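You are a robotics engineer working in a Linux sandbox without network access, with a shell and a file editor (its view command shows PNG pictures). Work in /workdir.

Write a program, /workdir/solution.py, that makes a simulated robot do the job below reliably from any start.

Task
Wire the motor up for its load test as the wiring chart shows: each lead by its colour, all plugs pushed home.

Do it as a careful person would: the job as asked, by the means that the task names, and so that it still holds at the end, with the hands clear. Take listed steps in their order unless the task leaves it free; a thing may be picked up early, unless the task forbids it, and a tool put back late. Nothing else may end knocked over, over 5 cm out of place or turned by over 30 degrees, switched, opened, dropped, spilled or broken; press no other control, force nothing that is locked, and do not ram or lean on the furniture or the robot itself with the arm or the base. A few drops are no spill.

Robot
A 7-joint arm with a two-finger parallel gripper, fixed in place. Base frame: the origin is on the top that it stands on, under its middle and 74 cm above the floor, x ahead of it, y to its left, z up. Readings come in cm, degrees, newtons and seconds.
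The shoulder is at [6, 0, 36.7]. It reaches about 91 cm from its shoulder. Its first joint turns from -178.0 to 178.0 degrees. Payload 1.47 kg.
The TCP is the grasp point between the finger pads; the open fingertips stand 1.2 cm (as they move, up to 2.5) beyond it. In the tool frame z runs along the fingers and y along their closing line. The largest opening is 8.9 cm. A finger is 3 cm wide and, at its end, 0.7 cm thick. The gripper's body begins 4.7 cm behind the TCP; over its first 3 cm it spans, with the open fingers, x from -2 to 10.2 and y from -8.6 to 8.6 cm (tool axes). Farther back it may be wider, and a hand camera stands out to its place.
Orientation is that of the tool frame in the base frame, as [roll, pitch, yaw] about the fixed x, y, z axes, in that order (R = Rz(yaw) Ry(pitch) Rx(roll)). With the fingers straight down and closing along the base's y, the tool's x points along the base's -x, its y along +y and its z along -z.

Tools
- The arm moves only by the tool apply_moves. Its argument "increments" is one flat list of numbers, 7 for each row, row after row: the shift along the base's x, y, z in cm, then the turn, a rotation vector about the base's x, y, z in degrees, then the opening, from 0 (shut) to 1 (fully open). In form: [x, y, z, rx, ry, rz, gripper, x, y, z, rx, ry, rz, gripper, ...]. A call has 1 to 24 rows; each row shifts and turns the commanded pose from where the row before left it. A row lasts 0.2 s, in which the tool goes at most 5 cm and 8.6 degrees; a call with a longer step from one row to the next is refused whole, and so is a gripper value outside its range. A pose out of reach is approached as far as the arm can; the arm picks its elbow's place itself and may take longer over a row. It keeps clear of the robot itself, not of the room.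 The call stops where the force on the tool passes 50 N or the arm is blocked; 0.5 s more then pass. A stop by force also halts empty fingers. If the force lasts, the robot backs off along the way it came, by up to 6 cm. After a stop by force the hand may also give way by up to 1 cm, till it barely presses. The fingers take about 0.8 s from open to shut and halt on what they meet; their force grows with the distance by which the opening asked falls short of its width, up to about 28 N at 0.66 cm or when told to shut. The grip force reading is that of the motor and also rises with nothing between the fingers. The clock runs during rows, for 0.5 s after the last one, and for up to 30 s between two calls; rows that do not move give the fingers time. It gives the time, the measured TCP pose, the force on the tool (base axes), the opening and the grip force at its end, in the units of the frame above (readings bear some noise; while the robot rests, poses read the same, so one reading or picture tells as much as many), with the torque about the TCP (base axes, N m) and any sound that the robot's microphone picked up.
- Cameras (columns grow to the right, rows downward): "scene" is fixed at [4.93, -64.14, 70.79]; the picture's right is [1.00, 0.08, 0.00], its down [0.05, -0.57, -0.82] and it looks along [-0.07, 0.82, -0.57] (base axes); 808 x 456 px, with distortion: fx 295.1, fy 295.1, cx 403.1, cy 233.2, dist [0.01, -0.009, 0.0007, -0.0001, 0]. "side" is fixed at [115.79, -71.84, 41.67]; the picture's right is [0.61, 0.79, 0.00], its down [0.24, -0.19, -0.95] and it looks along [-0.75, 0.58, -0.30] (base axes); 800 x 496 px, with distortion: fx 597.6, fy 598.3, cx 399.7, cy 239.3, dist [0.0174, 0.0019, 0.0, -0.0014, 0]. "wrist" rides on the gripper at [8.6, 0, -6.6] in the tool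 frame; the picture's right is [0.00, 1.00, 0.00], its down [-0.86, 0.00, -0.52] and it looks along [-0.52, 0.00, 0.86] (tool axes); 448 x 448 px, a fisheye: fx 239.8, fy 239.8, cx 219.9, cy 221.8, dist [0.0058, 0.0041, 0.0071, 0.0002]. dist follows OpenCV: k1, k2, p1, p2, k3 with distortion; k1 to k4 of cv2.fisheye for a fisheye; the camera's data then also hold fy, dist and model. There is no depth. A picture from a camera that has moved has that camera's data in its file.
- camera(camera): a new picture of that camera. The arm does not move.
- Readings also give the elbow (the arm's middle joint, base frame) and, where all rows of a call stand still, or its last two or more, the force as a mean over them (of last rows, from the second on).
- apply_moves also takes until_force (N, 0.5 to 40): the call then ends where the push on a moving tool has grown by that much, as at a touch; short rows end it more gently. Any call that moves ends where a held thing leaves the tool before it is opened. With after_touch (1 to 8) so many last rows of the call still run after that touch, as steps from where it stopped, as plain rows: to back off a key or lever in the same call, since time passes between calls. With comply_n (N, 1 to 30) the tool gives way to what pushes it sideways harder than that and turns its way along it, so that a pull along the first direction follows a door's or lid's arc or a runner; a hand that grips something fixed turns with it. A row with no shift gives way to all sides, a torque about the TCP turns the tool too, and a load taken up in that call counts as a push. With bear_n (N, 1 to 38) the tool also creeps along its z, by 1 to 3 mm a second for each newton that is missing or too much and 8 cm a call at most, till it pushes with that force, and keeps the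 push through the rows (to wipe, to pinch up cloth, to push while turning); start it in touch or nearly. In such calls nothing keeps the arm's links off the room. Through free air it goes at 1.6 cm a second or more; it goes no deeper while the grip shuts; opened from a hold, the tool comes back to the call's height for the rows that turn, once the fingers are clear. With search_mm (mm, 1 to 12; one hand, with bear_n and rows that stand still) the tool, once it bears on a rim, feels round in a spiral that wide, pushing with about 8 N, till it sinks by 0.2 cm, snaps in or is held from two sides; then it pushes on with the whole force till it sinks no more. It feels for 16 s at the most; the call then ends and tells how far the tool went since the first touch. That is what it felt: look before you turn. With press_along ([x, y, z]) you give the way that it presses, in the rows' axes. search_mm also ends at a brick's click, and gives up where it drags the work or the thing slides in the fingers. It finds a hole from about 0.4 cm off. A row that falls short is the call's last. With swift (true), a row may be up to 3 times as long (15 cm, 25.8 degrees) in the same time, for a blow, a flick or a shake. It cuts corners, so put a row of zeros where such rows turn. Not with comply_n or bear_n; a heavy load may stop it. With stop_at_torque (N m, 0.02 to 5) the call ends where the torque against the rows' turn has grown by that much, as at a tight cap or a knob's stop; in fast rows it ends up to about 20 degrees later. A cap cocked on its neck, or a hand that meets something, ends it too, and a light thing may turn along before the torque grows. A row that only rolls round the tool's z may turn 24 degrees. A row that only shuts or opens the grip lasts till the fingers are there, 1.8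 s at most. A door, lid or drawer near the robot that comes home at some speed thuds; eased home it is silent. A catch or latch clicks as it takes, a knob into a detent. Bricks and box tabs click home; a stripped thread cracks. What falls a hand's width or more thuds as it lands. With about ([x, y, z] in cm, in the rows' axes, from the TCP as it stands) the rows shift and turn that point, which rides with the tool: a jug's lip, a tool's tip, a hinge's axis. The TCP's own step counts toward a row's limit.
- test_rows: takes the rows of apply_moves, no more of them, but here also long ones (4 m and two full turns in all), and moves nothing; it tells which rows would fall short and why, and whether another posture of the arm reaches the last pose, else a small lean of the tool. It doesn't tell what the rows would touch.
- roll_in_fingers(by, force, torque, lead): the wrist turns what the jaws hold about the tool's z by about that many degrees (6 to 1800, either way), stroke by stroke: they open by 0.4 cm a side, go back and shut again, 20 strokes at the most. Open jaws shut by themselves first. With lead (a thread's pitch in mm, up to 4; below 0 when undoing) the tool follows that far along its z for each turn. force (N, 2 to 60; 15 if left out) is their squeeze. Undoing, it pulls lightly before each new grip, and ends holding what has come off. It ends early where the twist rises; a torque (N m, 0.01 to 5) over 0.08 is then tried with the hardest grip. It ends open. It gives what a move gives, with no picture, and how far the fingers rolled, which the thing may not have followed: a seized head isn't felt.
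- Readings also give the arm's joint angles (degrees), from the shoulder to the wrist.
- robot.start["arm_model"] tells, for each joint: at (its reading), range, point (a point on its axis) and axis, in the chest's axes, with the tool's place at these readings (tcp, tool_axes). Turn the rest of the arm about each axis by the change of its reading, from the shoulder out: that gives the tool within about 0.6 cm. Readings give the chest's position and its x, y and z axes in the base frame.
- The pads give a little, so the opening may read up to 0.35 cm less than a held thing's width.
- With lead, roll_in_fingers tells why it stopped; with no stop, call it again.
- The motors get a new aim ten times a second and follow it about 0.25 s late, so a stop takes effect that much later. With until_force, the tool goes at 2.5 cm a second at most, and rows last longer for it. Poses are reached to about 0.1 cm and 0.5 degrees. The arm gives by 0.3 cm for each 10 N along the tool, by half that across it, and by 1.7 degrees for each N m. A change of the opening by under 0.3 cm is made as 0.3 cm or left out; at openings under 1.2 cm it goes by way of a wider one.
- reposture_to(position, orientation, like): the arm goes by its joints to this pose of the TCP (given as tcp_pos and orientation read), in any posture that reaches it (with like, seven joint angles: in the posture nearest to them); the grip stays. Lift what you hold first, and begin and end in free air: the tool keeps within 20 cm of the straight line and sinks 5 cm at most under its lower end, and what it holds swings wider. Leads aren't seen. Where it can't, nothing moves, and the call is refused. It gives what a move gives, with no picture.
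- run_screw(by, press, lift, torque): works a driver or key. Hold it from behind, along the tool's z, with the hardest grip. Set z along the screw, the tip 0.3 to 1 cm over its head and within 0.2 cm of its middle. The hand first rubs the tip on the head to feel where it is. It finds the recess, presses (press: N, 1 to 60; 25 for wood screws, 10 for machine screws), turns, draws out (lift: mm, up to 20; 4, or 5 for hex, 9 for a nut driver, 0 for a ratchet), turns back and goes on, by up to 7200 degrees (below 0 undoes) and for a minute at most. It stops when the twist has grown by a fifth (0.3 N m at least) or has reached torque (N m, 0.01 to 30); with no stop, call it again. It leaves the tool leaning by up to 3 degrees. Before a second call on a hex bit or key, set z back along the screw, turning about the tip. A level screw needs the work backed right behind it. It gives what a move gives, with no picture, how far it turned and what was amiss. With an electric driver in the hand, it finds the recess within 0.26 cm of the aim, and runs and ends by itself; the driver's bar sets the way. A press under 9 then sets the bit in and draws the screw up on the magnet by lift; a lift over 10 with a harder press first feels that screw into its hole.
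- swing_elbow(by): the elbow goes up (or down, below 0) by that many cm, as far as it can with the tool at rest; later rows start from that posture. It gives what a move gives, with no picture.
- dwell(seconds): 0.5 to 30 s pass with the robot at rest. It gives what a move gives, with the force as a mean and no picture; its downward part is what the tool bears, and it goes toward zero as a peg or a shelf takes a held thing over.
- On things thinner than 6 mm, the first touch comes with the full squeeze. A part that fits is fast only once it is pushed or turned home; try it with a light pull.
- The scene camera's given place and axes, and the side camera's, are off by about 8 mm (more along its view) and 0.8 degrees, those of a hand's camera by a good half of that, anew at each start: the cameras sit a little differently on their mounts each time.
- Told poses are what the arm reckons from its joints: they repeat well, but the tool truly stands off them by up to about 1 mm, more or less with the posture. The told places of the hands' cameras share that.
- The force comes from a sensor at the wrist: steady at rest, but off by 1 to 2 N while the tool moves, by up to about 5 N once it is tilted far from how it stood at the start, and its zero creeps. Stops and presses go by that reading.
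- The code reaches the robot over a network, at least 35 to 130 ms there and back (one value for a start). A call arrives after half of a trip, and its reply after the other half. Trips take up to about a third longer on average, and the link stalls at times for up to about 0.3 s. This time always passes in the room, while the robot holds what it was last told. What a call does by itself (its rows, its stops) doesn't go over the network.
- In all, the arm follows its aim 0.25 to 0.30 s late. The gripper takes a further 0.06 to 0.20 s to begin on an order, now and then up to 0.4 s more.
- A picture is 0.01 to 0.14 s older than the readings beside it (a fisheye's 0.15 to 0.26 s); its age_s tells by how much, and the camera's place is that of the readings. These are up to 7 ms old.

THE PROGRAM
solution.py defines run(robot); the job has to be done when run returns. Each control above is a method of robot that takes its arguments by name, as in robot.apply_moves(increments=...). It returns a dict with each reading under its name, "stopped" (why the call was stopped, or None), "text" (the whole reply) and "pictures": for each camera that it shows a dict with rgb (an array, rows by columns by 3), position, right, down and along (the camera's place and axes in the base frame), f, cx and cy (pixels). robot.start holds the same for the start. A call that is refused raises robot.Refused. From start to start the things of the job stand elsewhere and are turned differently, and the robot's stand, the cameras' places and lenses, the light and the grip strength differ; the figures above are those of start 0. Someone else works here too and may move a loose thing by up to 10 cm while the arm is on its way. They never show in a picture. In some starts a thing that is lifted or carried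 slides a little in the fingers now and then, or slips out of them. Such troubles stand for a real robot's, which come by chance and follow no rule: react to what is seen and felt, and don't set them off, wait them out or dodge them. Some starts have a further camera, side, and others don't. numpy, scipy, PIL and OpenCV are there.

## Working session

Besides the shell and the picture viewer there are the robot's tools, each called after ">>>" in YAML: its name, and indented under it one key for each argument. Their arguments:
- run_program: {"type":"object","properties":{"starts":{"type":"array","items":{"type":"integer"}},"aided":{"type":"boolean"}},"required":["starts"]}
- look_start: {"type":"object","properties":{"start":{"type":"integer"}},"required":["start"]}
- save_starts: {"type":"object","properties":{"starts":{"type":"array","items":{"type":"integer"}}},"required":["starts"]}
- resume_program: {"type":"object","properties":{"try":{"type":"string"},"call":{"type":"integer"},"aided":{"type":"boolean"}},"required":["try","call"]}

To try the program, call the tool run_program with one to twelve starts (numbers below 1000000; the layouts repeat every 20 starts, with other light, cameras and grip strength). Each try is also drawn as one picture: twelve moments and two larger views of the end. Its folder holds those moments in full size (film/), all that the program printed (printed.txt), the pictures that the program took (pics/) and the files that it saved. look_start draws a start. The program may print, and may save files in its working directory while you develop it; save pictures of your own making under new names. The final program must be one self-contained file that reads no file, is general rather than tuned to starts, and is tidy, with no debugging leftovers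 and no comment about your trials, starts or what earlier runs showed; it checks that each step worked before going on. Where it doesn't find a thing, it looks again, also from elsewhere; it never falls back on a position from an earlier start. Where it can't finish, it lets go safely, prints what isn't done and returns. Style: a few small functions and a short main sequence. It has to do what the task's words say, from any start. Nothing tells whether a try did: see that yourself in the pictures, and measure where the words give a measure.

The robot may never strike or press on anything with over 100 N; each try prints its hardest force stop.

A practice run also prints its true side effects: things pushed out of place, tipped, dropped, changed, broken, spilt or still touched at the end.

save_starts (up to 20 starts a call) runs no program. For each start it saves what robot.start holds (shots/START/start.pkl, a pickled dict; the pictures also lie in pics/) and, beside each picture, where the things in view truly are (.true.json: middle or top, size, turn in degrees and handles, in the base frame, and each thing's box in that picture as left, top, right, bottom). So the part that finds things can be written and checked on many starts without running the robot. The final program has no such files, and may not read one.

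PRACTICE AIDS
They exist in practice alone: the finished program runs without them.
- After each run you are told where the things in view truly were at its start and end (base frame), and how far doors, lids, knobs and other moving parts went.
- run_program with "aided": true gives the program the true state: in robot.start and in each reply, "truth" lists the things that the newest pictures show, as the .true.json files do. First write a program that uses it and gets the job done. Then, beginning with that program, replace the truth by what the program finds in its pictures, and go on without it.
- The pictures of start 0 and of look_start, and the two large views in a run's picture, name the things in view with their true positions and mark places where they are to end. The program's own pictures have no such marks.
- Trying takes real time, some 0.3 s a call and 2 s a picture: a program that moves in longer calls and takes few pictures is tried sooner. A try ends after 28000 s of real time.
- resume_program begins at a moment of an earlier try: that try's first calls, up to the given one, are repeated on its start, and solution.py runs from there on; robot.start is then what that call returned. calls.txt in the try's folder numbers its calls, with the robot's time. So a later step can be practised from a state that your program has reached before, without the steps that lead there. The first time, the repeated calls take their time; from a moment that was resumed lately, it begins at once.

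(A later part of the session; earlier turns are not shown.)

```bash
cd /workdir && cat parts/p2.py parts/p3.py
```

```text
# ---- Finding the boxes

class Panel:
    """The front of a box: its middle on the bench, and the yaw in which plugs go in."""

    def __init__(self, name, x, y, yaw):
        self.width, self.sockets = BOXES[name]
        self.middle, self.yaw, self.axes = np.array([x, y, 0.0]), yaw, level_axes(yaw)

    def point(self, right, z, out=0.0):
        return self.middle + np.stack(np.broadcast_arrays(-out, -right, z), -1) @ self.axes.T

    def socket(self, label):
        return self.point(self.sockets[label], SOCKET_Z)


def hole_of(panels, socket):
    return panels[socket[0]].socket(socket[1])


def panel_guesses(picture, name):
    """Rows of score, x, y, yaw: dark spots spaced as the box's sockets, on a light face over a darker bench."""
    grey = cv2.GaussianBlur(picture.grey, (0, 0), 0.8)
    depth = cv2.morphologyEx(grey, cv2.MORPH_BLACKHAT, np.ones((11, 11))) / (grey + 30)
    depth = cv2.GaussianBlur(depth, (0, 0), 1.2)
    peaks = np.argwhere((depth == ndimage.maximum_filter(depth, 3)) & (depth > 0.08))
    spots = picture.on_level(peaks[:, ::-1], SOCKET_Z)
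    spots = spots[np.linalg.norm(spots - picture.position, axis=1) < 75]
    if not len(spots):
        return np.zeros((0, 4))
    rights = np.array(list(BOXES[name][1].values()))
    dark = [(0, -r - d, 0) for r in rights for d in (-0.4, 0, 0.4)]
    light = [(0, -r - d, z) for r in rights for d, z in ((-1.9, 0), (1.9, 0), (-1.9, 2), (1.9, 2), (0, -1.9))]
    bench = [(out, -r, -SOCKET_Z) for r in rights for out in (0, -1.5, -3)]
    guesses = []
    for yaw in range(0, 360, 3):
        axes = level_axes(yaw)
        middles = spots + axes[:, 1] * rights[0]
        darks, lights, benches = (picture.sample(grey, middles[:, None] + np.array(points) @ axes.T)
                                  for points in (dark, light, bench))
        darkest = darks.reshape(len(spots), -1, 3).mean(2).max(1)
        score = (lights.min(1) - np.maximum(darkest, np.median(benches, 1))) / (lights.mean(1) + 30)
        facing = (middles - picture.position) @ axes[:, 0] > 8
        guesses.append(np.column_stack([score, middles[:, :2], 0 * score + yaw])[facing & (score > 0.05)])
    return np.vstack(guesses)


def pick_panels(pictures):
    """The best three guesses that stand in a row as the boxes do, or None."""
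    triples, pairs = (np.vstack([panel_guesses(p, name) for p in pictures]) for name in ("supply", "meter"))
    triples = triples[np.argsort(-triples[:, 0])[:150]]
    best, found = 0, None
    for supply, motor in product(triples, triples):
        along = motor[1:3] - supply[1:3]
        yaw = bearing(along) + 90
        if not 32 < np.linalg.norm(along) < 46 or max(abs(wrap(supply[3] - yaw)), abs(wrap(motor[3] - yaw))) > 25:
            continue
        between = np.linalg.norm(pairs[:, 1:3] - supply[1:3] - along / 2, axis=1) < 6
        meters = pairs[between & (abs(wrap(pairs[:, 3] - yaw)) < 25)]
        if len(meters) and supply[0] + motor[0] + meters[:, 0].max() > best:
            meter = meters[meters[:, 0].argmax()]
            best, found = supply[0] + motor[0] + meter[0], (supply, meter, motor)
    return found and {name: Panel(name, *guess[1:]) for name, guess in zip(BOXES, found)}


def find_ring(picture, panel, label, reach):
    """The pixel of a socket's middle, sought within reach of where it should be; None if it isn't plain."""
    cell = 0.04
    small, large = np.arange(-28, 29) * cell, np.arange(-28 - int(reach / cell), 29 + int(reach / cell)) * cell
    radius = np.hypot(*np.meshgrid(small, small))
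    ring = ((radius > 0.87) | ((radius > 0.21) & (radius < 0.52))).astype(np.float32)
    right, z = np.meshgrid(panel.sockets[label] + large, SOCKET_Z + large)
    match = cv2.matchTemplate(picture.sample(picture.grey, panel.point(right, z)),
                              cv2.GaussianBlur(ring, (0, 0), 1.5), cv2.TM_CCOEFF_NORMED)
    row, column = np.unravel_index(match.argmax(), match.shape)
    if match.max() < 0.75 or not (0 < row < len(match) - 1 and 0 < column < len(match) - 1):
        return None
    fine = [cell * (a - c) / (2 * (a - 2 * b + c))
            for a, b, c in (match[row, column - 1:column + 2], match[row - 1:row + 2, column])]
    return picture.project(panel.point(right[0, column + 28] + fine[0], z[row + 28, 0] + fine[1]))


def fit_panels(panels, pictures, mount, reach):
    """Fits the panels and the camera's mount to the sockets in the pictures; also tells which were seen."""
    seen = [(picture, name, label, find_ring(picture, panel, label, reach))
            for picture in pictures for name, panel in panels.items() for label in panel.sockets
            if np.linalg.norm(panel.socket(label) - picture.position) < 36]
    seen = [sight for sight in seen if sight[3] is not None]
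    guess = np.r_[mount, np.ravel([[*panel.middle[:2], panel.yaw] for panel in panels.values()])]

    def unpack(values):
        for picture in pictures:
            picture.remount(values[:7])
        return {name: Panel(name, *place) for name, place in zip(panels, values[7:].reshape(-1, 3))}

    def errors(values):
        fitted = unpack(values)
        misses = [picture.project(fitted[name].socket(label)) - pixel for picture, name, label, pixel in seen]
        return np.concatenate([*misses, values[:7] * [1, 1, 1, 50, 50, 50, 1], (values - guess)[7:] * 0.01,
                               wrap(np.diff(values[9::3])) * 0.5])

    values = least_squares(errors, guess, loss="soft_l1", f_scale=0.5, x_scale="jac").x
    good = np.linalg.norm(errors(values)[:2 * len(seen)].reshape(-1, 2), axis=1) < 1.5
    return unpack(values), values[:7], [sight[1:3] for sight, ok in zip(seen, good) if ok]


def feel_bench(arm, panels):
    """Touches the bare bench between the leads, so that the arm can count its heights from there."""
    row, axes, touches = panels["meter"], tool_axes(panels["meter"].yaw), []
    arm.set_gap(0)
    for right, out in TOUCHES:
        arm.travel(row.point(right, 14, out), axes)
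        bench = Bench(panels, [arm.look()], {})
        spots = tcp_over(row.point(right, 0, out) + lattice(range(-3, 4), range(-3, 4), [0]), axes)
        leads = np.vstack(list(bench.cable.values()))
        spot = spots[np.minimum(distances(leads, spots) - 2, 3 * bench.arm_room(spots, axes, 0)).argmax()]
        if not arm.go(spot + 2 * UP, axes, until_force=5) and arm.shift(-4 * UP, stride=0.15, until_force=3):
            touches.append(arm.position - FINGER_TIP * UP)
        arm.shift(CARRY_Z * UP)
    arm.set_gap(FULL_GAP)
    if len(touches) < 3:
        raise Trouble("the bench was not felt")
    # One touch may have come down on a cable, so the most level plane through three of them counts.
    planes = [np.linalg.lstsq(three * [1, 1, 0] + UP, three[:, 2], rcond=None)[0]
              for three in np.array(list(combinations(touches, 3)))]
    arm.bench_plane += min(planes, key=lambda plane: np.hypot(*plane[:2]))


def measure_panels(arm, panels):
    """Sets the panels' places and the camera's mount right by close views, until each socket has been seen twice."""
    pictures, mount = [], arm.mount
    for views in CLOSE_VIEWS:
        for panel, (turn, out, z, tilt, roll) in product(panels.values(), views):
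            place = panel.point(-0.8 * out * np.tan(np.radians(turn)), z, out)
            arm.travel(place, tool_axes(panel.yaw - turn, tilt, roll))
            pictures.append(arm.look())
        for reach in (2.2, 0.6):
            panels, mount, seen = fit_panels(panels, pictures, mount, reach)
        if all(seen.count(socket) >= 2 for socket in SOCKETS):
            arm.mount = mount
            return panels
    raise Trouble("the sockets were not seen clearly")


def find_panels(arm):
    """Looks round from high up until the boxes are found and measured."""
    pictures = []
    for turn, radius, yaw in LOOKOUTS:
        with reported():
            arm.travel(at_height(SHOULDER + radius * heading(turn), 40), tool_axes(yaw, 10), height=47)
            pictures.append(arm.look())
            panels = pick_panels(pictures)
            if panels:
                feel_bench(arm, panels)
                return measure_panels(arm, panels)
    raise Trouble("the three boxes were not found")


# ---- Seeing the leads

def colour_shares(picture, row):
    """For each lead's colour, how much of it each pixel shows (0 to 1), judged against the bench's colour."""
    bench = picture.sample(picture.rgb, row.point(np.linspace(-50, 45, 60), 0, np.linspace(3, 26, 20)[:, None]))
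    logs = np.log((cv2.GaussianBlur(picture.rgb, (0, 0), 0.6) + 5) / (np.median(bench[bench.min(2) > 8], 0) + 5))
    chroma = logs[..., ::2] - logs[..., 1:2]
    shares = {}
    for colour, hue in HUES.items():
        along, across = np.moveaxis(chroma @ np.array([[hue[0], hue[1]], [hue[1], -hue[0]]]) / np.dot(hue, hue), -1, 0)
        shares[colour] = np.clip(along - 2 * np.maximum(abs(across) - 0.25, 0), 0, 1).astype(np.float32)
    return shares


def plug_parts(front, axes):
    """The corners of a plug's body and of its sleeve."""
    circle, back = heading(np.arange(0, 360, 22.5))[:, [2, 0, 1]], np.array([-1, 0, 0])
    square = np.sign(circle) * abs(circle) ** 0.65 * PLUG_WIDTH / 2
    body = np.vstack([square, square + (PLUG_BODY - 0.2) * back, 0.75 * square + PLUG_BODY * back])
    sleeve = np.vstack([0.36 * circle + PLUG_BODY * back, 0.24 * circle + (PLUG_BODY + PLUG_SLEEVE) * back])
    return front + body @ axes.T, front + sleeve @ axes.T


def outside(picture, corners, pixels):
    """How far the pixels lie outside the outline of a convex thing."""
    sides = ConvexHull(picture.project(corners)).equations
    return (pixels @ sides[:, :2].T + sides[:, 2]).max(-1)


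def fit_plug(picture, row, colour, front, axes, slack):
    """Fits a plug's outline to its colour: the shift ahead, left and up, the yaw and the pitch; and the misfit."""
    shares = colour_shares(picture, row)
    covered = np.max([shares[name] for name in shares if name != colour], 0) > 0.4
    light = shares[colour] * cv2.GaussianBlur(picture.rgb, (0, 0), 0.6).max(2)
    filled = light / np.maximum(ndimage.maximum_filter(light, 7), 1)
    filled *= ndimage.maximum_filter(shares[colour], 3) > 0.35

    def parts(values):
        turn = Rotation.from_euler("ZY", [values[3], -values[4]], degrees=True).as_matrix()
        return plug_parts(front + axes @ values[:3], axes @ turn)

    def errors(values):
        distance = np.min([outside(picture, part, pixels) for part in parts(values)], 0)
        return np.r_[expit(-distance / blur) - seen, values / slack]

    values = np.zeros(5)
    for margin, blur in ((14, 2.0), (5, 0.7)):
        pixels = np.argwhere(~covered)[:, ::-1]
        pixels = pixels[outside(picture, parts(values)[0], pixels) < margin]
        seen = np.clip(filled[pixels[:, 1], pixels[:, 0]] * 1.6 - 0.3, 0, 1)
        values = least_squares(errors, values, x_scale=slack, max_nfev=25).x
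    return values, (errors(values) ** 2).sum() / (seen.sum() + 1)


def find_plugs(points, own, others):
    """The front and yaw of each loose plug in a mask of its colour, the largest first."""
    disc = cv2.getStructuringElement(cv2.MORPH_ELLIPSE, (9, 9))
    labels, count = ndimage.label(ndimage.binary_opening(own | (others & ndimage.binary_closing(own, disc)), disc))
    plugs = []
    for blob in sorted((points[labels == n + 1] for n in range(count)), key=len, reverse=True):
        middle, axis = blob.mean(0), np.linalg.svd(blob - blob.mean(0), full_matrices=False)[2][0]
        near = points[own] - middle
        along = near[np.linalg.norm(near, axis=1) < 4.5] @ axis
        axis = -axis * np.sign(along[abs(along) > 2].sum() + 1e-9)
        if len(blob) * CELL ** 2 > 2.2:
            plugs.append((at_height(middle + axis * (PLUG_BODY / 2 + 0.1), PLUG_WIDTH / 2), bearing(axis)))
    return plugs


def trace(points, start):
    """The middle line of a lead, in steps of half a cm from start to its farthest seen point."""
    points = np.vstack([at_height(start, points[0, 2]), points[::3]])
    tree = cKDTree(points)
    links = tree.sparse_distance_matrix(tree, 6.0, output_type="coo_matrix").tocsr()
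    before = csgraph.dijkstra(links.power(1.5), indices=0, return_predecessors=True)[1]
    lengths = csgraph.dijkstra(csgraph.reconstruct_path(links, before), indices=0)
    chain = [np.where(np.isfinite(lengths), lengths, 0).argmax()]
    while chain[-1]:
        chain.append(before[chain[-1]])
    line = np.array([points[near].mean(0) for near in tree.query_ball_point(points[chain[::-1]], 0.7)])
    line[0] = points[0]
    way = np.r_[0, np.linalg.norm(np.diff(line, axis=0), axis=1).cumsum()]
    return np.column_stack([np.interp(np.arange(0, way[-1] + 0.01, 0.5), way, values) for values in line.T])


def from_above(panels, pictures, plugged, heights):
    """For each height, the points of a level grid before the boxes and the colours' shares there."""
    row, layers = panels["meter"], []
    for picture in pictures:
        layers.append(np.dstack(list(colour_shares(picture, row).values())))
        pixels = np.indices(picture.grey.shape).T[..., ::-1].transpose(1, 0, 2)
        for socket in plugged:
            layers[-1][outside(picture, plug_parts(hole_of(panels, socket), row.axes)[0], pixels) < 3] = 0
    for z in heights:
        points = row.point(np.arange(-56, 52, CELL), z, np.arange(0.6, BENCH_DEPTH, CELL)[:, None])
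        costs = []
        for picture in pictures:
            x, y = np.moveaxis(picture.project(points) - picture.centre, -1, 0)
            cost = np.where((abs(x) > 215) | (y < -215) | (np.hypot(x, y) > 255), 100, np.where(y > 45, 3, 1))
            costs.append(cost * np.linalg.norm(points - picture.position, axis=2))
        shares = np.array([picture.sample(layer, points) for picture, layer in zip(pictures, layers)])
        yield points, np.take_along_axis(shares, np.argmin(costs, 0)[None, ..., None], 0)[0]


def plugs_in_sockets(panels, pictures, tried):
    """For each socket that has been tried and now holds its plug, how far that stands short of home."""
    found = {}
    for colour, socket in sorted({grip.end[:2] for grip in tried if grip.use is plug_in}):
        hole, axes = hole_of(panels, socket), panels[socket[0]].axes
        picture = min(pictures, key=lambda picture: np.linalg.norm(picture.position - hole))
        values, misfit = fit_plug(picture, panels["meter"], colour, hole, axes, [2, 0.05, 0.02, 3, 1])
        body = hole - np.linspace(1.7, 2.8, 6)[:, None] * axes[:, 0]
        shown = picture.sample(colour_shares(picture, panels["meter"])[colour], body).max()
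        if shown > 0.5 and misfit < 0.4 and -values[0] < PLUG_PIN:
            found[socket] = -values[0]
    return found


class Bench:
    """The leads in front of the boxes, and the room that the hand has among them."""

    def __init__(self, panels, pictures, plugged, snapped=()):
        self.panels, self.row, self.plugged = panels, panels["meter"], plugged
        self.missing = [socket for socket in SOCKETS if socket not in snapped or plugged.get(socket, np.inf) > HOME]
        (points, shares), (high_points, high_shares) = from_above(panels, pictures, plugged, (0.5, 3.5))
        self.cable, self.plugs, self.raised = {}, {}, {}
        for index, colour in enumerate(HUES):
            labels = ndimage.label(shares[..., index] > 0.4, np.ones((3, 3)))[0]
            seen = (labels > 0) & (np.bincount(labels.ravel())[labels] > 25)
            # A lead that hangs over the front edge counts as running along it.
            crossings = np.flatnonzero(seen[-5:].any(0))
            if len(crossings):
                seen[-3:, crossings[0]:crossings[-1]] = True
            self.cable[colour] = points[seen]
            self.plugs[colour] = find_plugs(points, shares[..., index] > 0.5, shares.max(2) > 0.3)
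            high = high_points[high_shares[..., index] > 0.5]
            holes = [hole_of(panels, socket) for socket in CHART[colour] if socket in plugged]
            self.raised[colour] = high[distances(holes, high) < (13 if len(holes) == 2 else 10)]

    def out(self, points):
        """How far the points are in front of the panels."""
        return (self.row.middle - points) @ self.row.axes[:, 0]

    def loose_ends(self, colour):
        """The lead's ends that are still to be plugged in; yaw is None where the plug is out of sight."""
        free, cable = [socket for socket in CHART[colour] if socket not in self.plugged], self.cable[colour]
        if not free or len(cable) < 50:
            return []
        anchor = next((hole_of(self.panels, socket) - 4.2 * self.row.axes[:, 0]
                       for socket in CHART[colour] if socket in self.plugged), None)
        found = [(trace(cable, front), yaw) for front, yaw in self.plugs[colour][:len(free)]]
        if len(found) < len(free):
            first = found[0][0][0] if found else cable[0] if anchor is None else anchor
            found.append((trace(cable, trace(cable, first)[-1]), None))
        return [End(colour, free[0 if (path[0] - path[-1]) @ self.row.axes[:, 1] > 0 else -1], path, yaw, anchor)
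                for path, yaw in found]

    def flat_things(self, end):
        """Points on the other leads."""
        return np.vstack([points for colour, points in self.cable.items() if colour != end.colour])

    def tall_things(self, end):
        """Points on the other plugs, and on the other leads where they hang from their sockets."""
        plugs = [front - np.linspace(-1, 4.5, 8)[:, None] * heading(yaw) for colour in HUES for front, yaw in
                 self.plugs[colour] if colour != end.colour or np.linalg.norm(front - end.path[0]) > 2]
        return np.vstack(plugs + [points for colour, points in self.raised.items() if colour != end.colour])

    def clearance(self, points):
        """How far the points are from the boxes, the plugs in them and the robot's stand."""
        blocks = [(box.point(0, 0, -10), box.axes, (10.3, box.width / 2 + 0.3, 16)) for box in self.panels.values()]
        blocks += [(self.row.point(0, 0, -11), self.row.axes, (10.3, 29, 16)), STAND]
        blocks += [(hole_of(self.panels, socket), self.row.axes, (6, 1.2, 1.2)) for socket in self.plugged]
        return np.min([(abs((points - middle) @ frame) - half).max(-1) for middle, frame, half in blocks], 0)

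    def arm_room(self, tcps, axes, gap):
        """For poses of the hand, how many cm are to spare round it and the wrist, and in the arm's reach."""
        hand = np.vstack([lattice(np.linspace(x0, x1, 4), np.linspace(-1, 1, 7) * (half + growth * gap), (z0, z1))
                          for x0, x1, z0, z1, half, growth in HAND])
        points = tcps[..., None, :] + hand @ np.swapaxes(axes, -1, -2)
        return np.min([self.clearance(points).min(-1), self.clearance(wrist_of(tcps, axes)) - WRIST_RADIUS,
                       distances(SHOULDER, points).min(-1) - COLUMN, reach_room(tcps, axes)], 0)

    def finger_room(self, end, tcps, axes, gap):
        """For grips on a lead, how many cm are to spare between the open fingertips and the other leads."""
        sole = lattice(np.linspace(-1.4, 1.4, 5), np.linspace(-1, 1, 7) * (gap / 2 + 0.35), [FINGER_TIP])
        points = tcps[..., None, :] + sole @ np.swapaxes(axes, -1, -2)
        flat = np.where(points[..., 2] > CABLE_TOP, np.inf, distances(self.flat_things(end), points) - 0.15)
        return np.minimum(flat, distances(self.tall_things(end), points) - 1.2).min(-1)
```

```bash
cd /workdir && cat parts/p4.py
```

```text
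# ---- Choosing what to do next

def crowding(bench, end, tcp, axes, gap):
    """The cost of a grip for what else the fingers would meet there: other leads, or a loop of the same one."""
    beside = tcp + lattice((-1.2, 0, 1.2), (-gap / 2 - 0.4, gap / 2 + 0.4), [FINGER_TIP]) @ axes.T
    rooms = [bench.finger_room(end, tcp, axes, gap), distances(bench.cable[end.colour], beside).min() - 0.15]
    if gap == PLUG_GAP:
        rooms.append(distances(bench.flat_things(end), end.path[1:6]).min() - 0.35)
    elif end.anchor is not None:
        rooms.append((distances(end.anchor, tcp) - 7) / 10)
    return 0 if min(rooms) > 0 else 13 - 5 * min(rooms)


def within_leash(end, spot, places):
    """Whether a spot of the lead can be brought to these places while its other end stays in its socket."""
    if end.anchor is None:
        return np.full(len(places), True)
    leash = max(np.linalg.norm(end.path[spot] - end.anchor), (len(end.path) - spot) / 2 - 7)
    return np.linalg.norm(places - end.anchor, axis=1) < leash


def cable_spots(end):
    """The places along a lead's path that are bare cable."""
    return range(12, min(len(end.path) - (11 if end.anchor is None else 3), 70))


def clear_spots(bench, end):
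    """Fronts, yaws and costs of the places near its socket where a plug could be laid and then taken well."""
    hole = hole_of(bench.panels, end.socket) * [1, 1, 0]
    grid = lattice(range(-21, -4, 2), range(-18, 19, 2), range(-60, 91, 30))
    fronts, yaws = hole + (grid * [1, 1, 0]) @ bench.row.axes.T, bench.row.yaw + grid[:, 2]
    poses = plug_grip(fronts, yaws)
    bodies = fronts[:, None] - np.linspace(-1.5, 4.5, 7)[:, None] * heading(yaws)[:, None]
    room = np.min([bench.arm_room(*poses, PLUG_GAP) - 0.5, bench.finger_room(end, *poses, PLUG_GAP),
                   distances(bench.flat_things(end), bodies).min(1) - 0.3,
                   distances(bench.raised[end.colour], bodies).min(1) - 2.5], 0)
    behind = end.path[min(30, len(end.path) - 1)]
    bend = abs(wrap(yaws - bearing(fronts - behind))) + abs(wrap(yaws - end.yaw)) / 2
    slack = np.maximum(distances(behind, end.path[0]) - distances(behind, fronts) - 3, 0)
    costs = (2 * np.maximum(1.2 - room, 0) + 0.003 * bend + 0.2 * slack + 0.02 * distances(end.path[0], fronts)
             + 0.02 * distances(hole, fronts) + 50 * ~within_leash(end, 0, fronts))
    best = np.argsort(costs)[:200]
    return fronts[best], yaws[best], costs[best]


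def plan_plug_in(bench, end):
    """The grip with which a plug goes straight from where it lies into its socket."""
    tcp, axes = plug_grip(end.path[0], end.yaw)
    if bench.arm_room(tcp, axes, PLUG_GAP) > 0 and lean(tcp, axes)[0] - bench.row.yaw < 170:
        yield Grip(crowding(bench, end, tcp, axes, PLUG_GAP), plug_in, end, tcp, axes, PLUG_GAP, None)


def plan_move(bench, end):
    """Grips that take a plug to a clear spot: upright and above the cables round it, or leaning for more reach."""
    fronts, yaws, costs = clear_spots(bench, end)
    turns = wrap(yaws - end.yaw)
    for yaw, tilt in product((end.yaw, end.yaw + 180), (0, 20, -20, -35)):
        axes = tool_axes(yaw, tilt)
        tips = end.path[0] - PLUG_BODY / 2 * heading(end.yaw) + 1.9 * axes[:, 2]
        tcp = tcp_over(tips, axes, GRIP_Z if tilt else CABLE_TOP + 0.02)
        if bench.arm_room(tcp, axes, PLUG_GAP) < 0:
            continue
        targets = fronts + level_axes(turns[:, None]) @ (tcp - end.path[0] * [1, 1, 0])
        fine = (abs(turns) < 150) & (abs(twist(targets, yaw + turns) - twist(tcp, yaw) - turns) < 90)
        for share, lift in ((0.25, CARRY_Z), (0.5, CARRY_Z), (0.75, CARRY_Z), (1, 0)):
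            way = tcp + share * (targets - tcp) + lift * UP
            fine &= bench.arm_room(way, tool_axes(yaw + share * turns, tilt), PLUG_GAP) > 0
        if fine.any():
            best = fine.argmax()
            yield Grip(costs[best] + 0.01 * abs(tilt) + crowding(bench, end, tcp, axes, PLUG_GAP), move, end,
                       tcp, axes, PLUG_GAP, (targets[best], tool_axes(yaw + turns[best], tilt)))


def plan_drag(bench, end):
    """Pulls on the cable, which make the plug trail along to where the hand can get at it."""
    pulls, angles = lattice(range(4, 19, 2), range(-105, 106, 15)).T
    for spot, flip in product(cable_spots(end)[::3], (0, 180)):
        point, yaw = end.path[spot], bearing(end.path[spot - 3] - end.path[spot + 3]) + flip
        tcp, axes = tcp_over(point, tool_axes(yaw)), tool_axes(yaw)
        if bench.arm_room(tcp, axes, CABLE_GAP) < 0 or bench.out(point) > BENCH_DEPTH - 2:
            continue
        length = np.linalg.norm(end.path[0] - point) + (3 if end.yaw is None else 0)
        ways = bearing(point - end.path[0]) + angles
        targets = tcp + pulls[:, None] * heading(ways)
        yaws = ways + 180 - 2 * np.degrees(np.arctan(np.tan(np.radians(angles / 2)) * np.exp(-pulls / max(length, 4))))
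        plugs = targets + (length - PLUG_BODY / 2) * heading(yaws)
        fine = (bench.arm_room(targets, tool_axes(yaws + flip), CABLE_GAP) > 0) & within_leash(end, spot, targets)
        fine &= (abs(twist(targets, yaws + flip) - twist(tcp, yaw)) < 150) & (bench.out(targets) < BENCH_DEPTH - 6)
        room = np.min([bench.out(plugs) - 9, 23 - abs(distances(SHOULDER, plugs) - 50),
                       distances(end.path[3], plugs) - 5, distances(bench.tall_things(end), plugs) - 4], 0)
        way = distances(bench.tall_things(end), np.linspace(tcp, targets, 9)[1:]).min(0) - 2.5
        costs = 0.08 * pulls + 0.1 * length + 0.005 * abs(angles) + np.maximum(-room, 0) / 2 + np.maximum(-way, 0)
        if fine.any():
            best = np.where(fine, costs, np.inf).argmin()
            yield Grip(costs[best] + crowding(bench, end, tcp, axes, CABLE_GAP), drag, end, tcp, axes, CABLE_GAP,
                       (targets[best], tool_axes(yaws[best] + flip)))


def plan_rake(bench, end):
    """Strokes of the shut fingers, set down behind the cable, that bring a lead away from the panels."""
    ahead = bench.row.axes[:, 0]
    for spot, behind, tilt in product(cable_spots(end), (1.35, 0.9), (0, -20)):
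        axes, out = tool_axes(bench.row.yaw + 90, tilt, -RAKE_ROLL), bench.out(end.path[spot])
        tcp = tcp_over(end.path[spot] + behind * ahead, axes)
        target = tcp - (10 - out) * ahead
        if out < 7 and bench.arm_room(tcp, axes, 0) > -0.15 and bench.arm_room(target, axes, 0) > 0:
            cost = 0.06 * spot + 5 * (1.35 - behind) + 0.05 * abs(tilt) + crowding(bench, end, tcp, axes, 0)
            yield Grip(cost, rake, end, tcp, axes, 0, (target, axes))


def home_pose(panels, socket):
    """The hand's pose with its plug home; it rolls about the pin where the arm would be stretched or folded."""
    options = (tool_axes(panels[socket[0]].yaw, TILT, roll) for roll in (0, 7, -7))
    poses = [(hole_of(panels, socket) - held_plug(np.zeros(3), axes)[0], axes) for axes in options]
    return max(poses, key=lambda pose: min(reach_room(*pose), 0.5))


def unplug_grip(bench, end, socket):
    """The grip that takes a plug out of its socket and lays it on the open bench."""
    (home, axes), ahead = home_pose(bench.panels, socket), bench.row.axes[:, 0]
    target = plug_grip(hole_of(bench.panels, socket) - 14 * ahead, bench.row.yaw)
    return Grip(0, unplug, end, home - bench.plugged[socket] * ahead, axes, PLUG_GAP, target)


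def plan_unplug(bench, end):
    """The last resort: the lead's other plug comes out again and draws the lead away from the panels."""
    return [unplug_grip(bench, end, socket) for socket in CHART[end.colour] if socket in bench.plugged]


def best_grip(bench, end, tried):
    """The simplest way to get on with an end, or None; a grip costs more each time that its like has been tried."""
    plans = ((0, plan_plug_in), (3, plan_move), (7, plan_drag), (8.5, plan_rake), (30, plan_unplug))
    grips = []
    for effort, plan in plans[2 * (end.yaw is None):]:
        for grip in plan(bench, end) if all(effort < known.cost for known in grips) else ():
            earlier = [old.tcp for old in tried if old.use is grip.use and old.end[:2] == end[:2]]
            repeats = sum(5 if distances(grip.tcp, tcp) < 2.5 else 1 for tcp in earlier)
            grips.append(grip._replace(cost=effort + grip.cost + repeats))
    return min(grips, key=lambda grip: grip.cost, default=None)


def turn_of(bench, grip):
    """The lowest goes first: plugs that are hard to get at, before other leads hem them in; then the short leads."""
    end, rank = grip.end, list(CHART).index(grip.end.colour)
    if grip.cost > 7:
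        return grip.cost + rank - 20
    # A plug waits for the other one of its lead if it would come to hang over that.
    apart = distances(end.path[-1], hole_of(bench.panels, end.socket)) if end.anchor is None else 20
    return grip.cost + 5 * rank + 0.6 * max(17 - apart, 0) + 0.01 * apart


def choose_grip(bench, tried):
    """What to do next, or None. A plug that is in its socket but not home comes out for a fresh try."""
    for socket in bench.missing:
        if socket in bench.plugged and sum(old.use is unplug and old.end.socket == socket for old in tried) < 3:
            return unplug_grip(bench, End(None, socket, None, None, None), socket)
    grips = [best_grip(bench, end, tried) for colour in CHART for end in bench.loose_ends(colour)]
    return min(filter(None, grips), key=lambda grip: turn_of(bench, grip), default=None)


# ---- Handling the leads

def aim(bench, picture, grip):
    """The pose of a grip, set right by a close picture."""
    end, tcp, axes = grip.end, None, grip.axes
    if grip.gap == PLUG_GAP:
        front, level = at_height(end.path[0], PLUG_WIDTH / 2), level_axes(end.yaw)
        values, misfit = fit_plug(picture, bench.row, end.colour, front, level, [1, 1, 0.001, 20, 0.01])
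        if misfit < 0.25:
            turn = level_axes(values[3])
            tcp, axes = front + level @ values[:3] + turn @ (grip.tcp - front), turn @ axes
    else:
        cable = Bench(bench.panels, [picture], bench.plugged).cable[end.colour]
        part = cable[distances(grip.tcp, cable) < 1.6]
        if len(part) > 50:
            tcp = at_height(part.mean(0), grip.tcp[2])
    if tcp is None or bench.arm_room(tcp, axes, grip.gap) < -0.7:
        raise Trouble(f"the {end.colour} lead does not lie as it seemed to")
    return tcp, axes


def come_down(arm, tcp, axes):
    if not arm.go(tcp + 1.5 * UP, axes, until_force=5):
        arm.go(tcp, axes, stride=0.2, until_force=3)
    if np.linalg.norm(arm.position - tcp) > 0.35:
        raise Trouble("the fingers did not get all the way down")


def shut(arm, gap):
    """Shuts the fingers and checks that they hold a plug, or a cable, as the gap suits."""
    arm.set_gap(0)
    if not (1.1 < arm.gap < 2.0 if gap == PLUG_GAP else 0.1 < arm.gap < 1.0):
        arm.set_gap(gap)
        raise Trouble("the fingers missed the lead")


def take(arm, bench, grip):
    arm.set_gap(grip.gap)
    arm.travel(grip.tcp + CARRY_Z * UP, grip.axes)
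    come_down(arm, *aim(bench, arm.look(), grip))
    shut(arm, grip.gap)


def carry(arm, position, axes, force=7):
    if arm.go(position, axes, until_force=force):
        raise Trouble("the lead is caught")


def lay_down(arm, tcp, axes):
    """Sets the held plug on the bench and opens the fingers."""
    carry(arm, tcp + CARRY_Z * UP, axes)
    if not arm.go(tcp + 1.5 * UP, axes, until_force=5):
        arm.go(tcp, axes, stride=0.2, until_force=2)
    arm.set_gap(PLUG_GAP)


def move(arm, bench, grip):
    take(arm, bench, grip)
    carry(arm, arm.position + CARRY_Z * UP, arm.axes)
    lay_down(arm, *grip.target)


def drag(arm, bench, grip):
    """Pulls the cable, then goes back a little, off any other cable that the fingers have pushed along."""
    take(arm, bench, grip)
    target, axes = grip.target
    carry(arm, arm.position + 2 * UP, grip.axes)
    carry(arm, target + 2 * UP, axes)
    carry(arm, arm.position + 1.5 * heading(bearing(grip.tcp - target)), axes)


def rake(arm, bench, grip):
    """Sets the shut fingers down between the cable and the panel, and draws them out just over the bench."""
    arm.set_gap(0)
    arm.travel(grip.tcp + CARRY_Z * UP - 2 * bench.row.axes[:, 0], grip.axes)
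    come_down(arm, grip.tcp + 0.05 * UP, grip.axes)
    carry(arm, arm.position + 0.12 * UP, grip.axes)
    carry(arm, at_height(grip.target[0], arm.position[2]), grip.axes, force=14)
    carry(arm, arm.position + UP + bench.row.axes[:, 0], grip.axes)


def unplug(arm, bench, grip):
    arm.set_gap(grip.gap)
    arm.travel(grip.tcp + CARRY_Z * UP, grip.axes)
    come_down(arm, grip.tcp, grip.axes)
    shut(arm, grip.gap)
    arm.shift(-4 * bench.row.axes[:, 0], stride=0.4)
    lay_down(arm, *grip.target)


def press_in(arm, hole, ahead, pin):
    """Pushes the pin at the hole, giving way to the side, and tells how deep it seems.

    After a snap it pushes on until the plug sits firm, then eases off; without one it backs away.
    """
    arm.rows([], hold=3)
    start, rest, rest_torque = arm.position, np.array(arm.reply["mean force"]), np.array(arm.reply["ft_torque"])
    force, moment, push, seated, arm.heard = np.zeros(3), np.zeros(3), 0.0, False, ""
    for _ in range(28):
        step = (-push / 30 if seated else 0.3) * ahead + 0.03 * (force + push * ahead)
        turn = np.clip(8 * (moment - (moment @ ahead) * ahead), -1.5, 1.5)
        arm.rows([np.r_[step, turn]], hold=2, about=(hole - arm.position).tolist())
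        force = arm.reply["mean force"] - rest
        moment = arm.reply["ft_torque"] - rest_torque - np.cross(hole + 0.4 * ahead - arm.position, force) / 100
        push, depth = -force @ ahead, (arm.position + arm.axes @ pin - hole) @ ahead
        if "snap" in arm.heard:
            if seated and push < 5:
                break
            seated = seated or push > FIRM_PUSH or depth > PLUG_PIN + 0.8
        elif push > np.interp(depth, (0.15, 0.6), (9, 28)) or depth > PLUG_PIN + 0.8:
            break
    if "snap" not in arm.heard:
        arm.shift(((start - arm.position) @ ahead - push / 12) * ahead, stride=0.6)
    return depth


def insert(arm, bench, end):
    """Sees how the plug sits in the fingers, then feels for the socket until the plug snaps home."""
    hole, frame = hole_of(bench.panels, end.socket), bench.panels[end.socket[0]].axes
    picture, (front, level), ahead = arm.look(), held_plug(arm.position, arm.axes), frame[:, 0]
    (_, left, up, _, pitch), misfit = fit_plug(picture, bench.row, end.colour, front, level, [0.002, 0.3, 1, 0.01, 20])
    # The picture tells the height less well than the fingers do, so a small rise counts only in part.
    rise = up - 0.65 * np.clip(up, -0.3, 0.3) + PLUG_PIN * np.radians(pitch)
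    if misfit > 0.25 or abs(rise) > 0.7 or not -12 < pitch < 9:
        return False
    pin = (front + level @ [PLUG_PIN, 0.85 * left, rise] - arm.position) @ arm.axes
    # The pin starts a degree up, as the arm gives by that much under the push.
    axes = tool_axes(bearing(ahead), TILT + 1 - min(0.6 * pitch, 4), lean(arm.position, arm.axes)[2])
    for aside, above in POKES:
        carry(arm, hole + frame @ [-0.5, aside, above] - axes @ pin, axes)
        slid_back = press_in(arm, hole, ahead, pin) > PLUG_PIN + 0.6
        if slid_back or "snap" in arm.heard:
            break
    return "snap" in arm.heard


def plug_in(arm, bench, grip):
    """Carries a plug to its socket and pushes it home; if it won't go, lays it down for a fresh grip."""
    end, ahead = grip.end, bench.row.axes[:, 0]
    home, axes = home_pose(bench.panels, end.socket)
    take(arm, bench, grip)
    carry(arm, arm.position + CARRY_Z * UP, arm.axes)
    carry(arm, arm.position - max(9 - bench.out(arm.position), 0) * ahead, arm.axes)
    carry(arm, home - 7 * ahead + 3 * UP, axes)
    carry(arm, home - 3 * ahead, axes)
    if insert(arm, bench, end):
        arm.set_gap(PLUG_GAP)
        arm.shift(-0.5 * ahead)
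        return
    fronts, yaws, _ = clear_spots(bench, end)
    carry(arm, home - 7 * ahead + 3 * UP, axes)
    lay_down(arm, *plug_grip(fronts[0], yaws[0]))
    raise Trouble(f"the {end.colour} plug did not go in")


def let_go(arm):
    """Lays down what the fingers hold and lifts the hand; if a cable hangs on it, goes back and gives that slack."""
    if arm.grip == 0 and arm.gap > 0.1:
        arm.shift(UP * (tcp_over(arm.position, arm.axes, 0.2)[2] - arm.position[2]), stride=0.4, until_force=3)
        arm.set_gap(PLUG_GAP if arm.gap > 1 else CABLE_GAP)
    low, axes = arm.position + 1.5 * UP, arm.axes
    for _ in range(4):
        if not arm.shift(UP * max(TRAVEL_Z - arm.position[2], 0.1), until_force=5):
            return
        pull = np.array(arm.reply["contact_force"])
        arm.go(low, axes, until_force=8)
        low = arm.position + 3 * heading(bearing(pull - arm.reply["contact_force"]))
        arm.go(low, axes, until_force=5)
    raise Trouble("the hand is caught in a lead")


# ---- The job

def survey(arm, row, out):
    """Pictures from above, taken along the row of boxes and that far in front of it."""
    pictures = []
    for place in sorted(row.point(np.array([-23, -1, 20]), SURVEY_Z, out), key=lambda p: distances(arm.position, p)):
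        while distances(SHOULDER, place) < 25:
            place = place - 0.5 * row.axes[:, 1]
        arm.travel(place, tool_axes(row.yaw, -10), SURVEY_Z if pictures else TRAVEL_Z)
        pictures.append(arm.look())
    return pictures


def look_over(arm, panels, tried, snapped):
    """The bench as it is now and the next grip; looks from more places if a plug is missing and no grip is seen."""
    pictures = []
    for out in (4.5, 12):
        pictures += survey(arm, panels["meter"], out)
        bench = Bench(panels, pictures, plugs_in_sockets(panels, pictures, tried), snapped)
        grip = choose_grip(bench, tried)
        if grip or not bench.missing:
            break
    return bench, grip


def wire_up(arm, panels):
    """Looks and takes the next grip until there is none; gives the sockets in which no plug is home."""
    tried, snapped, missing = [], set(), SOCKETS
    for grips_left in range(MOST_GRIPS, -1, -1):
        with reported():
            bench, grip = look_over(arm, panels, tried, snapped)
            missing = bench.missing
            if not grip or not grips_left:
                break
            tried.append(grip)
            snapped.discard(grip.end.socket)
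            grip.use(arm, bench, grip)
            if grip.use is plug_in:
                snapped.add(grip.end.socket)
        with reported():
            let_go(arm)
    return missing


def run(robot):
    arm, missing = Arm(robot), SOCKETS
    with reported():
        panels = find_panels(arm)
        missing = wire_up(arm, panels)
        arm.travel(panels["meter"].point(0, 30, 15), tool_axes(panels["meter"].yaw))
    for box, label in missing:
        print(f"Not done: no plug is home in socket {label} of the {box}.")
    if not missing:
        print("All eight plugs are home.")
```

```bash
cd /workdir && cat t36.py; echo ------; cat t35.py; echo ------; cat parts/dev.py; echo ------; ls runs | tail -5
```

```text
from t33 import *
def fit2(picture, row, colour, front, axes, slack):
    shares = colour_shares(picture, row)
    covered = np.max([shares[name] for name in shares if name != colour], 0) > 0.4
    light = shares[colour] * cv2.GaussianBlur(picture.rgb, (0, 0), 0.6).max(2)
    filled = light / np.maximum(ndimage.maximum_filter(light, 7), 1)
    filled *= ndimage.maximum_filter(shares[colour], 3) > 0.35
    size = int(0.3 * PLUG_WIDTH * picture.focus[0] / np.linalg.norm(front - picture.position)) * 2 + 3
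    thick = ndimage.binary_opening(filled > 0.4, cv2.getStructuringElement(cv2.MORPH_ELLIPSE, (size, size)))
    covered |= ndimage.binary_dilation((filled > 0.4) & ~ndimage.binary_dilation(thick,iterations=2))
    def parts(values):
        turn = Rotation.from_euler("ZY", [values[3], -values[4]], degrees=True).as_matrix()
        return plug_parts(front + axes @ values[:3], axes @ turn)[:NP]
    def errors(values):
        distance = np.min([outside(picture, part, pixels) for part in parts(values)], 0)
        return np.r_[expit(-distance / blur) - seen, values / slack]
    values = np.zeros(5)
    for margin, blur in ((14, 2.0), (5, 0.7)):
        pixels = np.argwhere(~covered)[:, ::-1]
        pixels = pixels[outside(picture, parts(values)[0], pixels) < margin]
        seen = np.clip(filled[pixels[:, 1], pixels[:, 0]] * 1.6 - 0.3, 0, 1)
        values = least_squares(errors, values, x_scale=slack, max_nfev=25).x
    return values, (errors(values) ** 2).sum() / (seen.sum() + 1)
NP=2
if __name__=='__main__':
    D=pickle.load(open('ih242.pkl','rb')); ims=[];lab=[]
    for run,p,row,c,s,tcp,ax in D[0:1]+D[6:7]+D[8:10]:
      front,level=held_plug(tcp,ax)
      for f,NP in ((fit_plug,2),(fit2,2),(fit2,1)):
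        v,m=f(p,row,c,front,level,[0.002,0.3,1,0.01,20])
        print(p.n,v.round(2),round(m,3))
        ims.append(draw(p,row,c,front,level,v,3));lab.append(f'{p.n} {v[[2,4]].round(2)} {m:.2f}')
    montage(ims,3,labels=lab)
------
# dataset of fits: (kind, picture, row, colour, front, axes, slack, extra)
from dv import *
import sys,re
D=[]
for d in sorted(glob.glob('/workdir/runs/02[679]_start*')+glob.glob('/workdir/runs/032_start*')):
    run=d.split('/')[-1]; LOG,KEEP,panels,pics=load(run); row=panels['meter']; byn={p.n:p for p in pics}
    L=open(d+'/dbg.txt').read().split('\n'); plane=KEEP['plane']
    for i,l in enumerate(L):
        m=re.match(r'\[(\d+)\]\s+fit insert (\w+)',l)
        if m:
            p=byn[int(m[1])]; r=p.last; tcp=np.array(r['tcp_pos']); tcp=tcp-UP*(at_height(tcp,1)@plane); ax=Rotation.from_euler('xyz',r['orientation'],degrees=True).as_matrix()
            pokes=[]
            for l2 in L[i+1:]:
                if 'poke' in l2: pokes.append('True' in l2)
                else: break
            # true pin offset in hand at the snap: hand pose when eased off
            sn=None
            if pokes and pokes[-1]:
                n2=int(L[i+len(pokes)][1:].split(']')[0]); r2=LOG[n2-1][3]; t2=np.array(r2['tcp_pos']); t2=t2-UP*(at_height(t2,1)@plane); a2=Rotation.from_euler('xyz',r2['orientation'],degrees=True).as_matrix()
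                f,lv=held_plug(t2,a2); h=min((hole_of(panels,s) for s in CHART[m[2]]),key=lambda h:np.linalg.norm(h-f))
                sn=np.r_[(h-f)@lv,lean(t2,a2)[1]]
            p.rgb=p.rgb.astype(np.uint8); del p.grey; p.last=None
            D.append((run,p,row,m[2],tcp,ax,pokes,sn))
pickle.dump(D,open('ih.pkl','wb')); print(len(D))
------


import pickle, time, sys
LOG, KEEP, DBG = [], {'steps': []}, []
class _Spy:
    def __init__(s, robot):
        s._r, s.start, s.Refused, s.n = robot, robot.start, robot.Refused, 0
    def __getattr__(s, name):
        def call(**k):
            try:
                r = getattr(s._r, name)(**k)
            except s.Refused as e:
                dbg('NOTE refused', name, np.array(k.get('position', 0)), str(e)[:150])
                raise
            s.n += 1
            LOG.append((s.n, name, k, r))
            return r
        return call
def dbg(*a):
    DBG.append(f'[{SPY.n}] ' + ' '.join(str(np.round(x, 2).tolist()) if isinstance(x, (np.ndarray, float, np.floating)) else str(x) for x in a))
def _after(name):
    def deco(hook):
        f = globals()[name]
        def g(*a, **k):
            r = f(*a, **k)
            hook(r, *a, **k)
            return r
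        globals()[name] = g
    return deco
@_after('measure_panels')
def _(panels, arm, *a):
    KEEP['mount'] = arm.mount; KEEP['panels'] = {n: [*p.middle[:2], p.yaw] for n, p in panels.items()}
@_after('feel_bench')
def _(r, arm, panels):
    KEEP['plane'] = arm.bench_plane.copy()
    dbg('PLANE', np.array([[*p, 1] for p in ((30, -15), (50, -15), (70, -15), (50, -30))]) @ arm.bench_plane)
@_after('choose_grip')
def _(grip, bench, tried):
    KEEP['steps'].append([SPY.n, dict(bench.plugged), grip and (grip.end.colour, grip.tcp, 0, grip.target)])
    if grip:
        dbg('GRIP', grip.end.colour, grip.use.__name__, grip.end.socket, 'cost', grip.cost, grip.tcp, lean(grip.tcp, grip.axes), 'n', len(bench.plugged))
    else:
        dbg('END', 8 - len(bench.missing), 'short', max([0., *bench.plugged.values()]))
@_after('fit_plug')
def _(r, picture, row, colour, *a):
    dbg('  fit', sys._getframe(2).f_code.co_name, colour, r[0], r[1])
@_after('shut')
def _(r, arm, gap):
    dbg('  gap', arm.gap)
@_after('press_in')
def _(r, arm, hole, ahead, pin):
    r = 'snap' in arm.heard
    k = -1 if r else -2
    rs = [x[3] for x in LOG[-12:] if 'mean force' in x[3]]
    dbg('  poke', r, 'F', max(-np.dot(x['mean force'], ahead) for x in rs), 'd', (np.array(LOG[k][3]['tcp_pos']) + arm.axes @ pin - hole) @ ahead)
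@_after('let_go')
def _(r, arm):
    if LOG[-2][2].get('until_force') == 5 and LOG[-3][2].get('until_force') == 8 and LOG[-4][3].get('stopped'):
        dbg('NOTE hooked')
def _init(s, *a):
    Exception.__init__(s, *a); dbg('TROUBLE', *a)
Trouble.__init__ = _init
_run = run
def run(robot):
    global SPY, print
    SPY, t = _Spy(robot), time.process_time()
    print = lambda *a: None
    try:
        _run(SPY)
    finally:
        pickle.dump((LOG, KEEP), open('log.pkl', 'wb'))
        open('dbg.txt', 'w').write('\n'.join(DBG) + f'\ncpu {time.process_time() - t:.0f}\n')
------
033_start245
033_start246
033_start247
033_start248
033_start249
```

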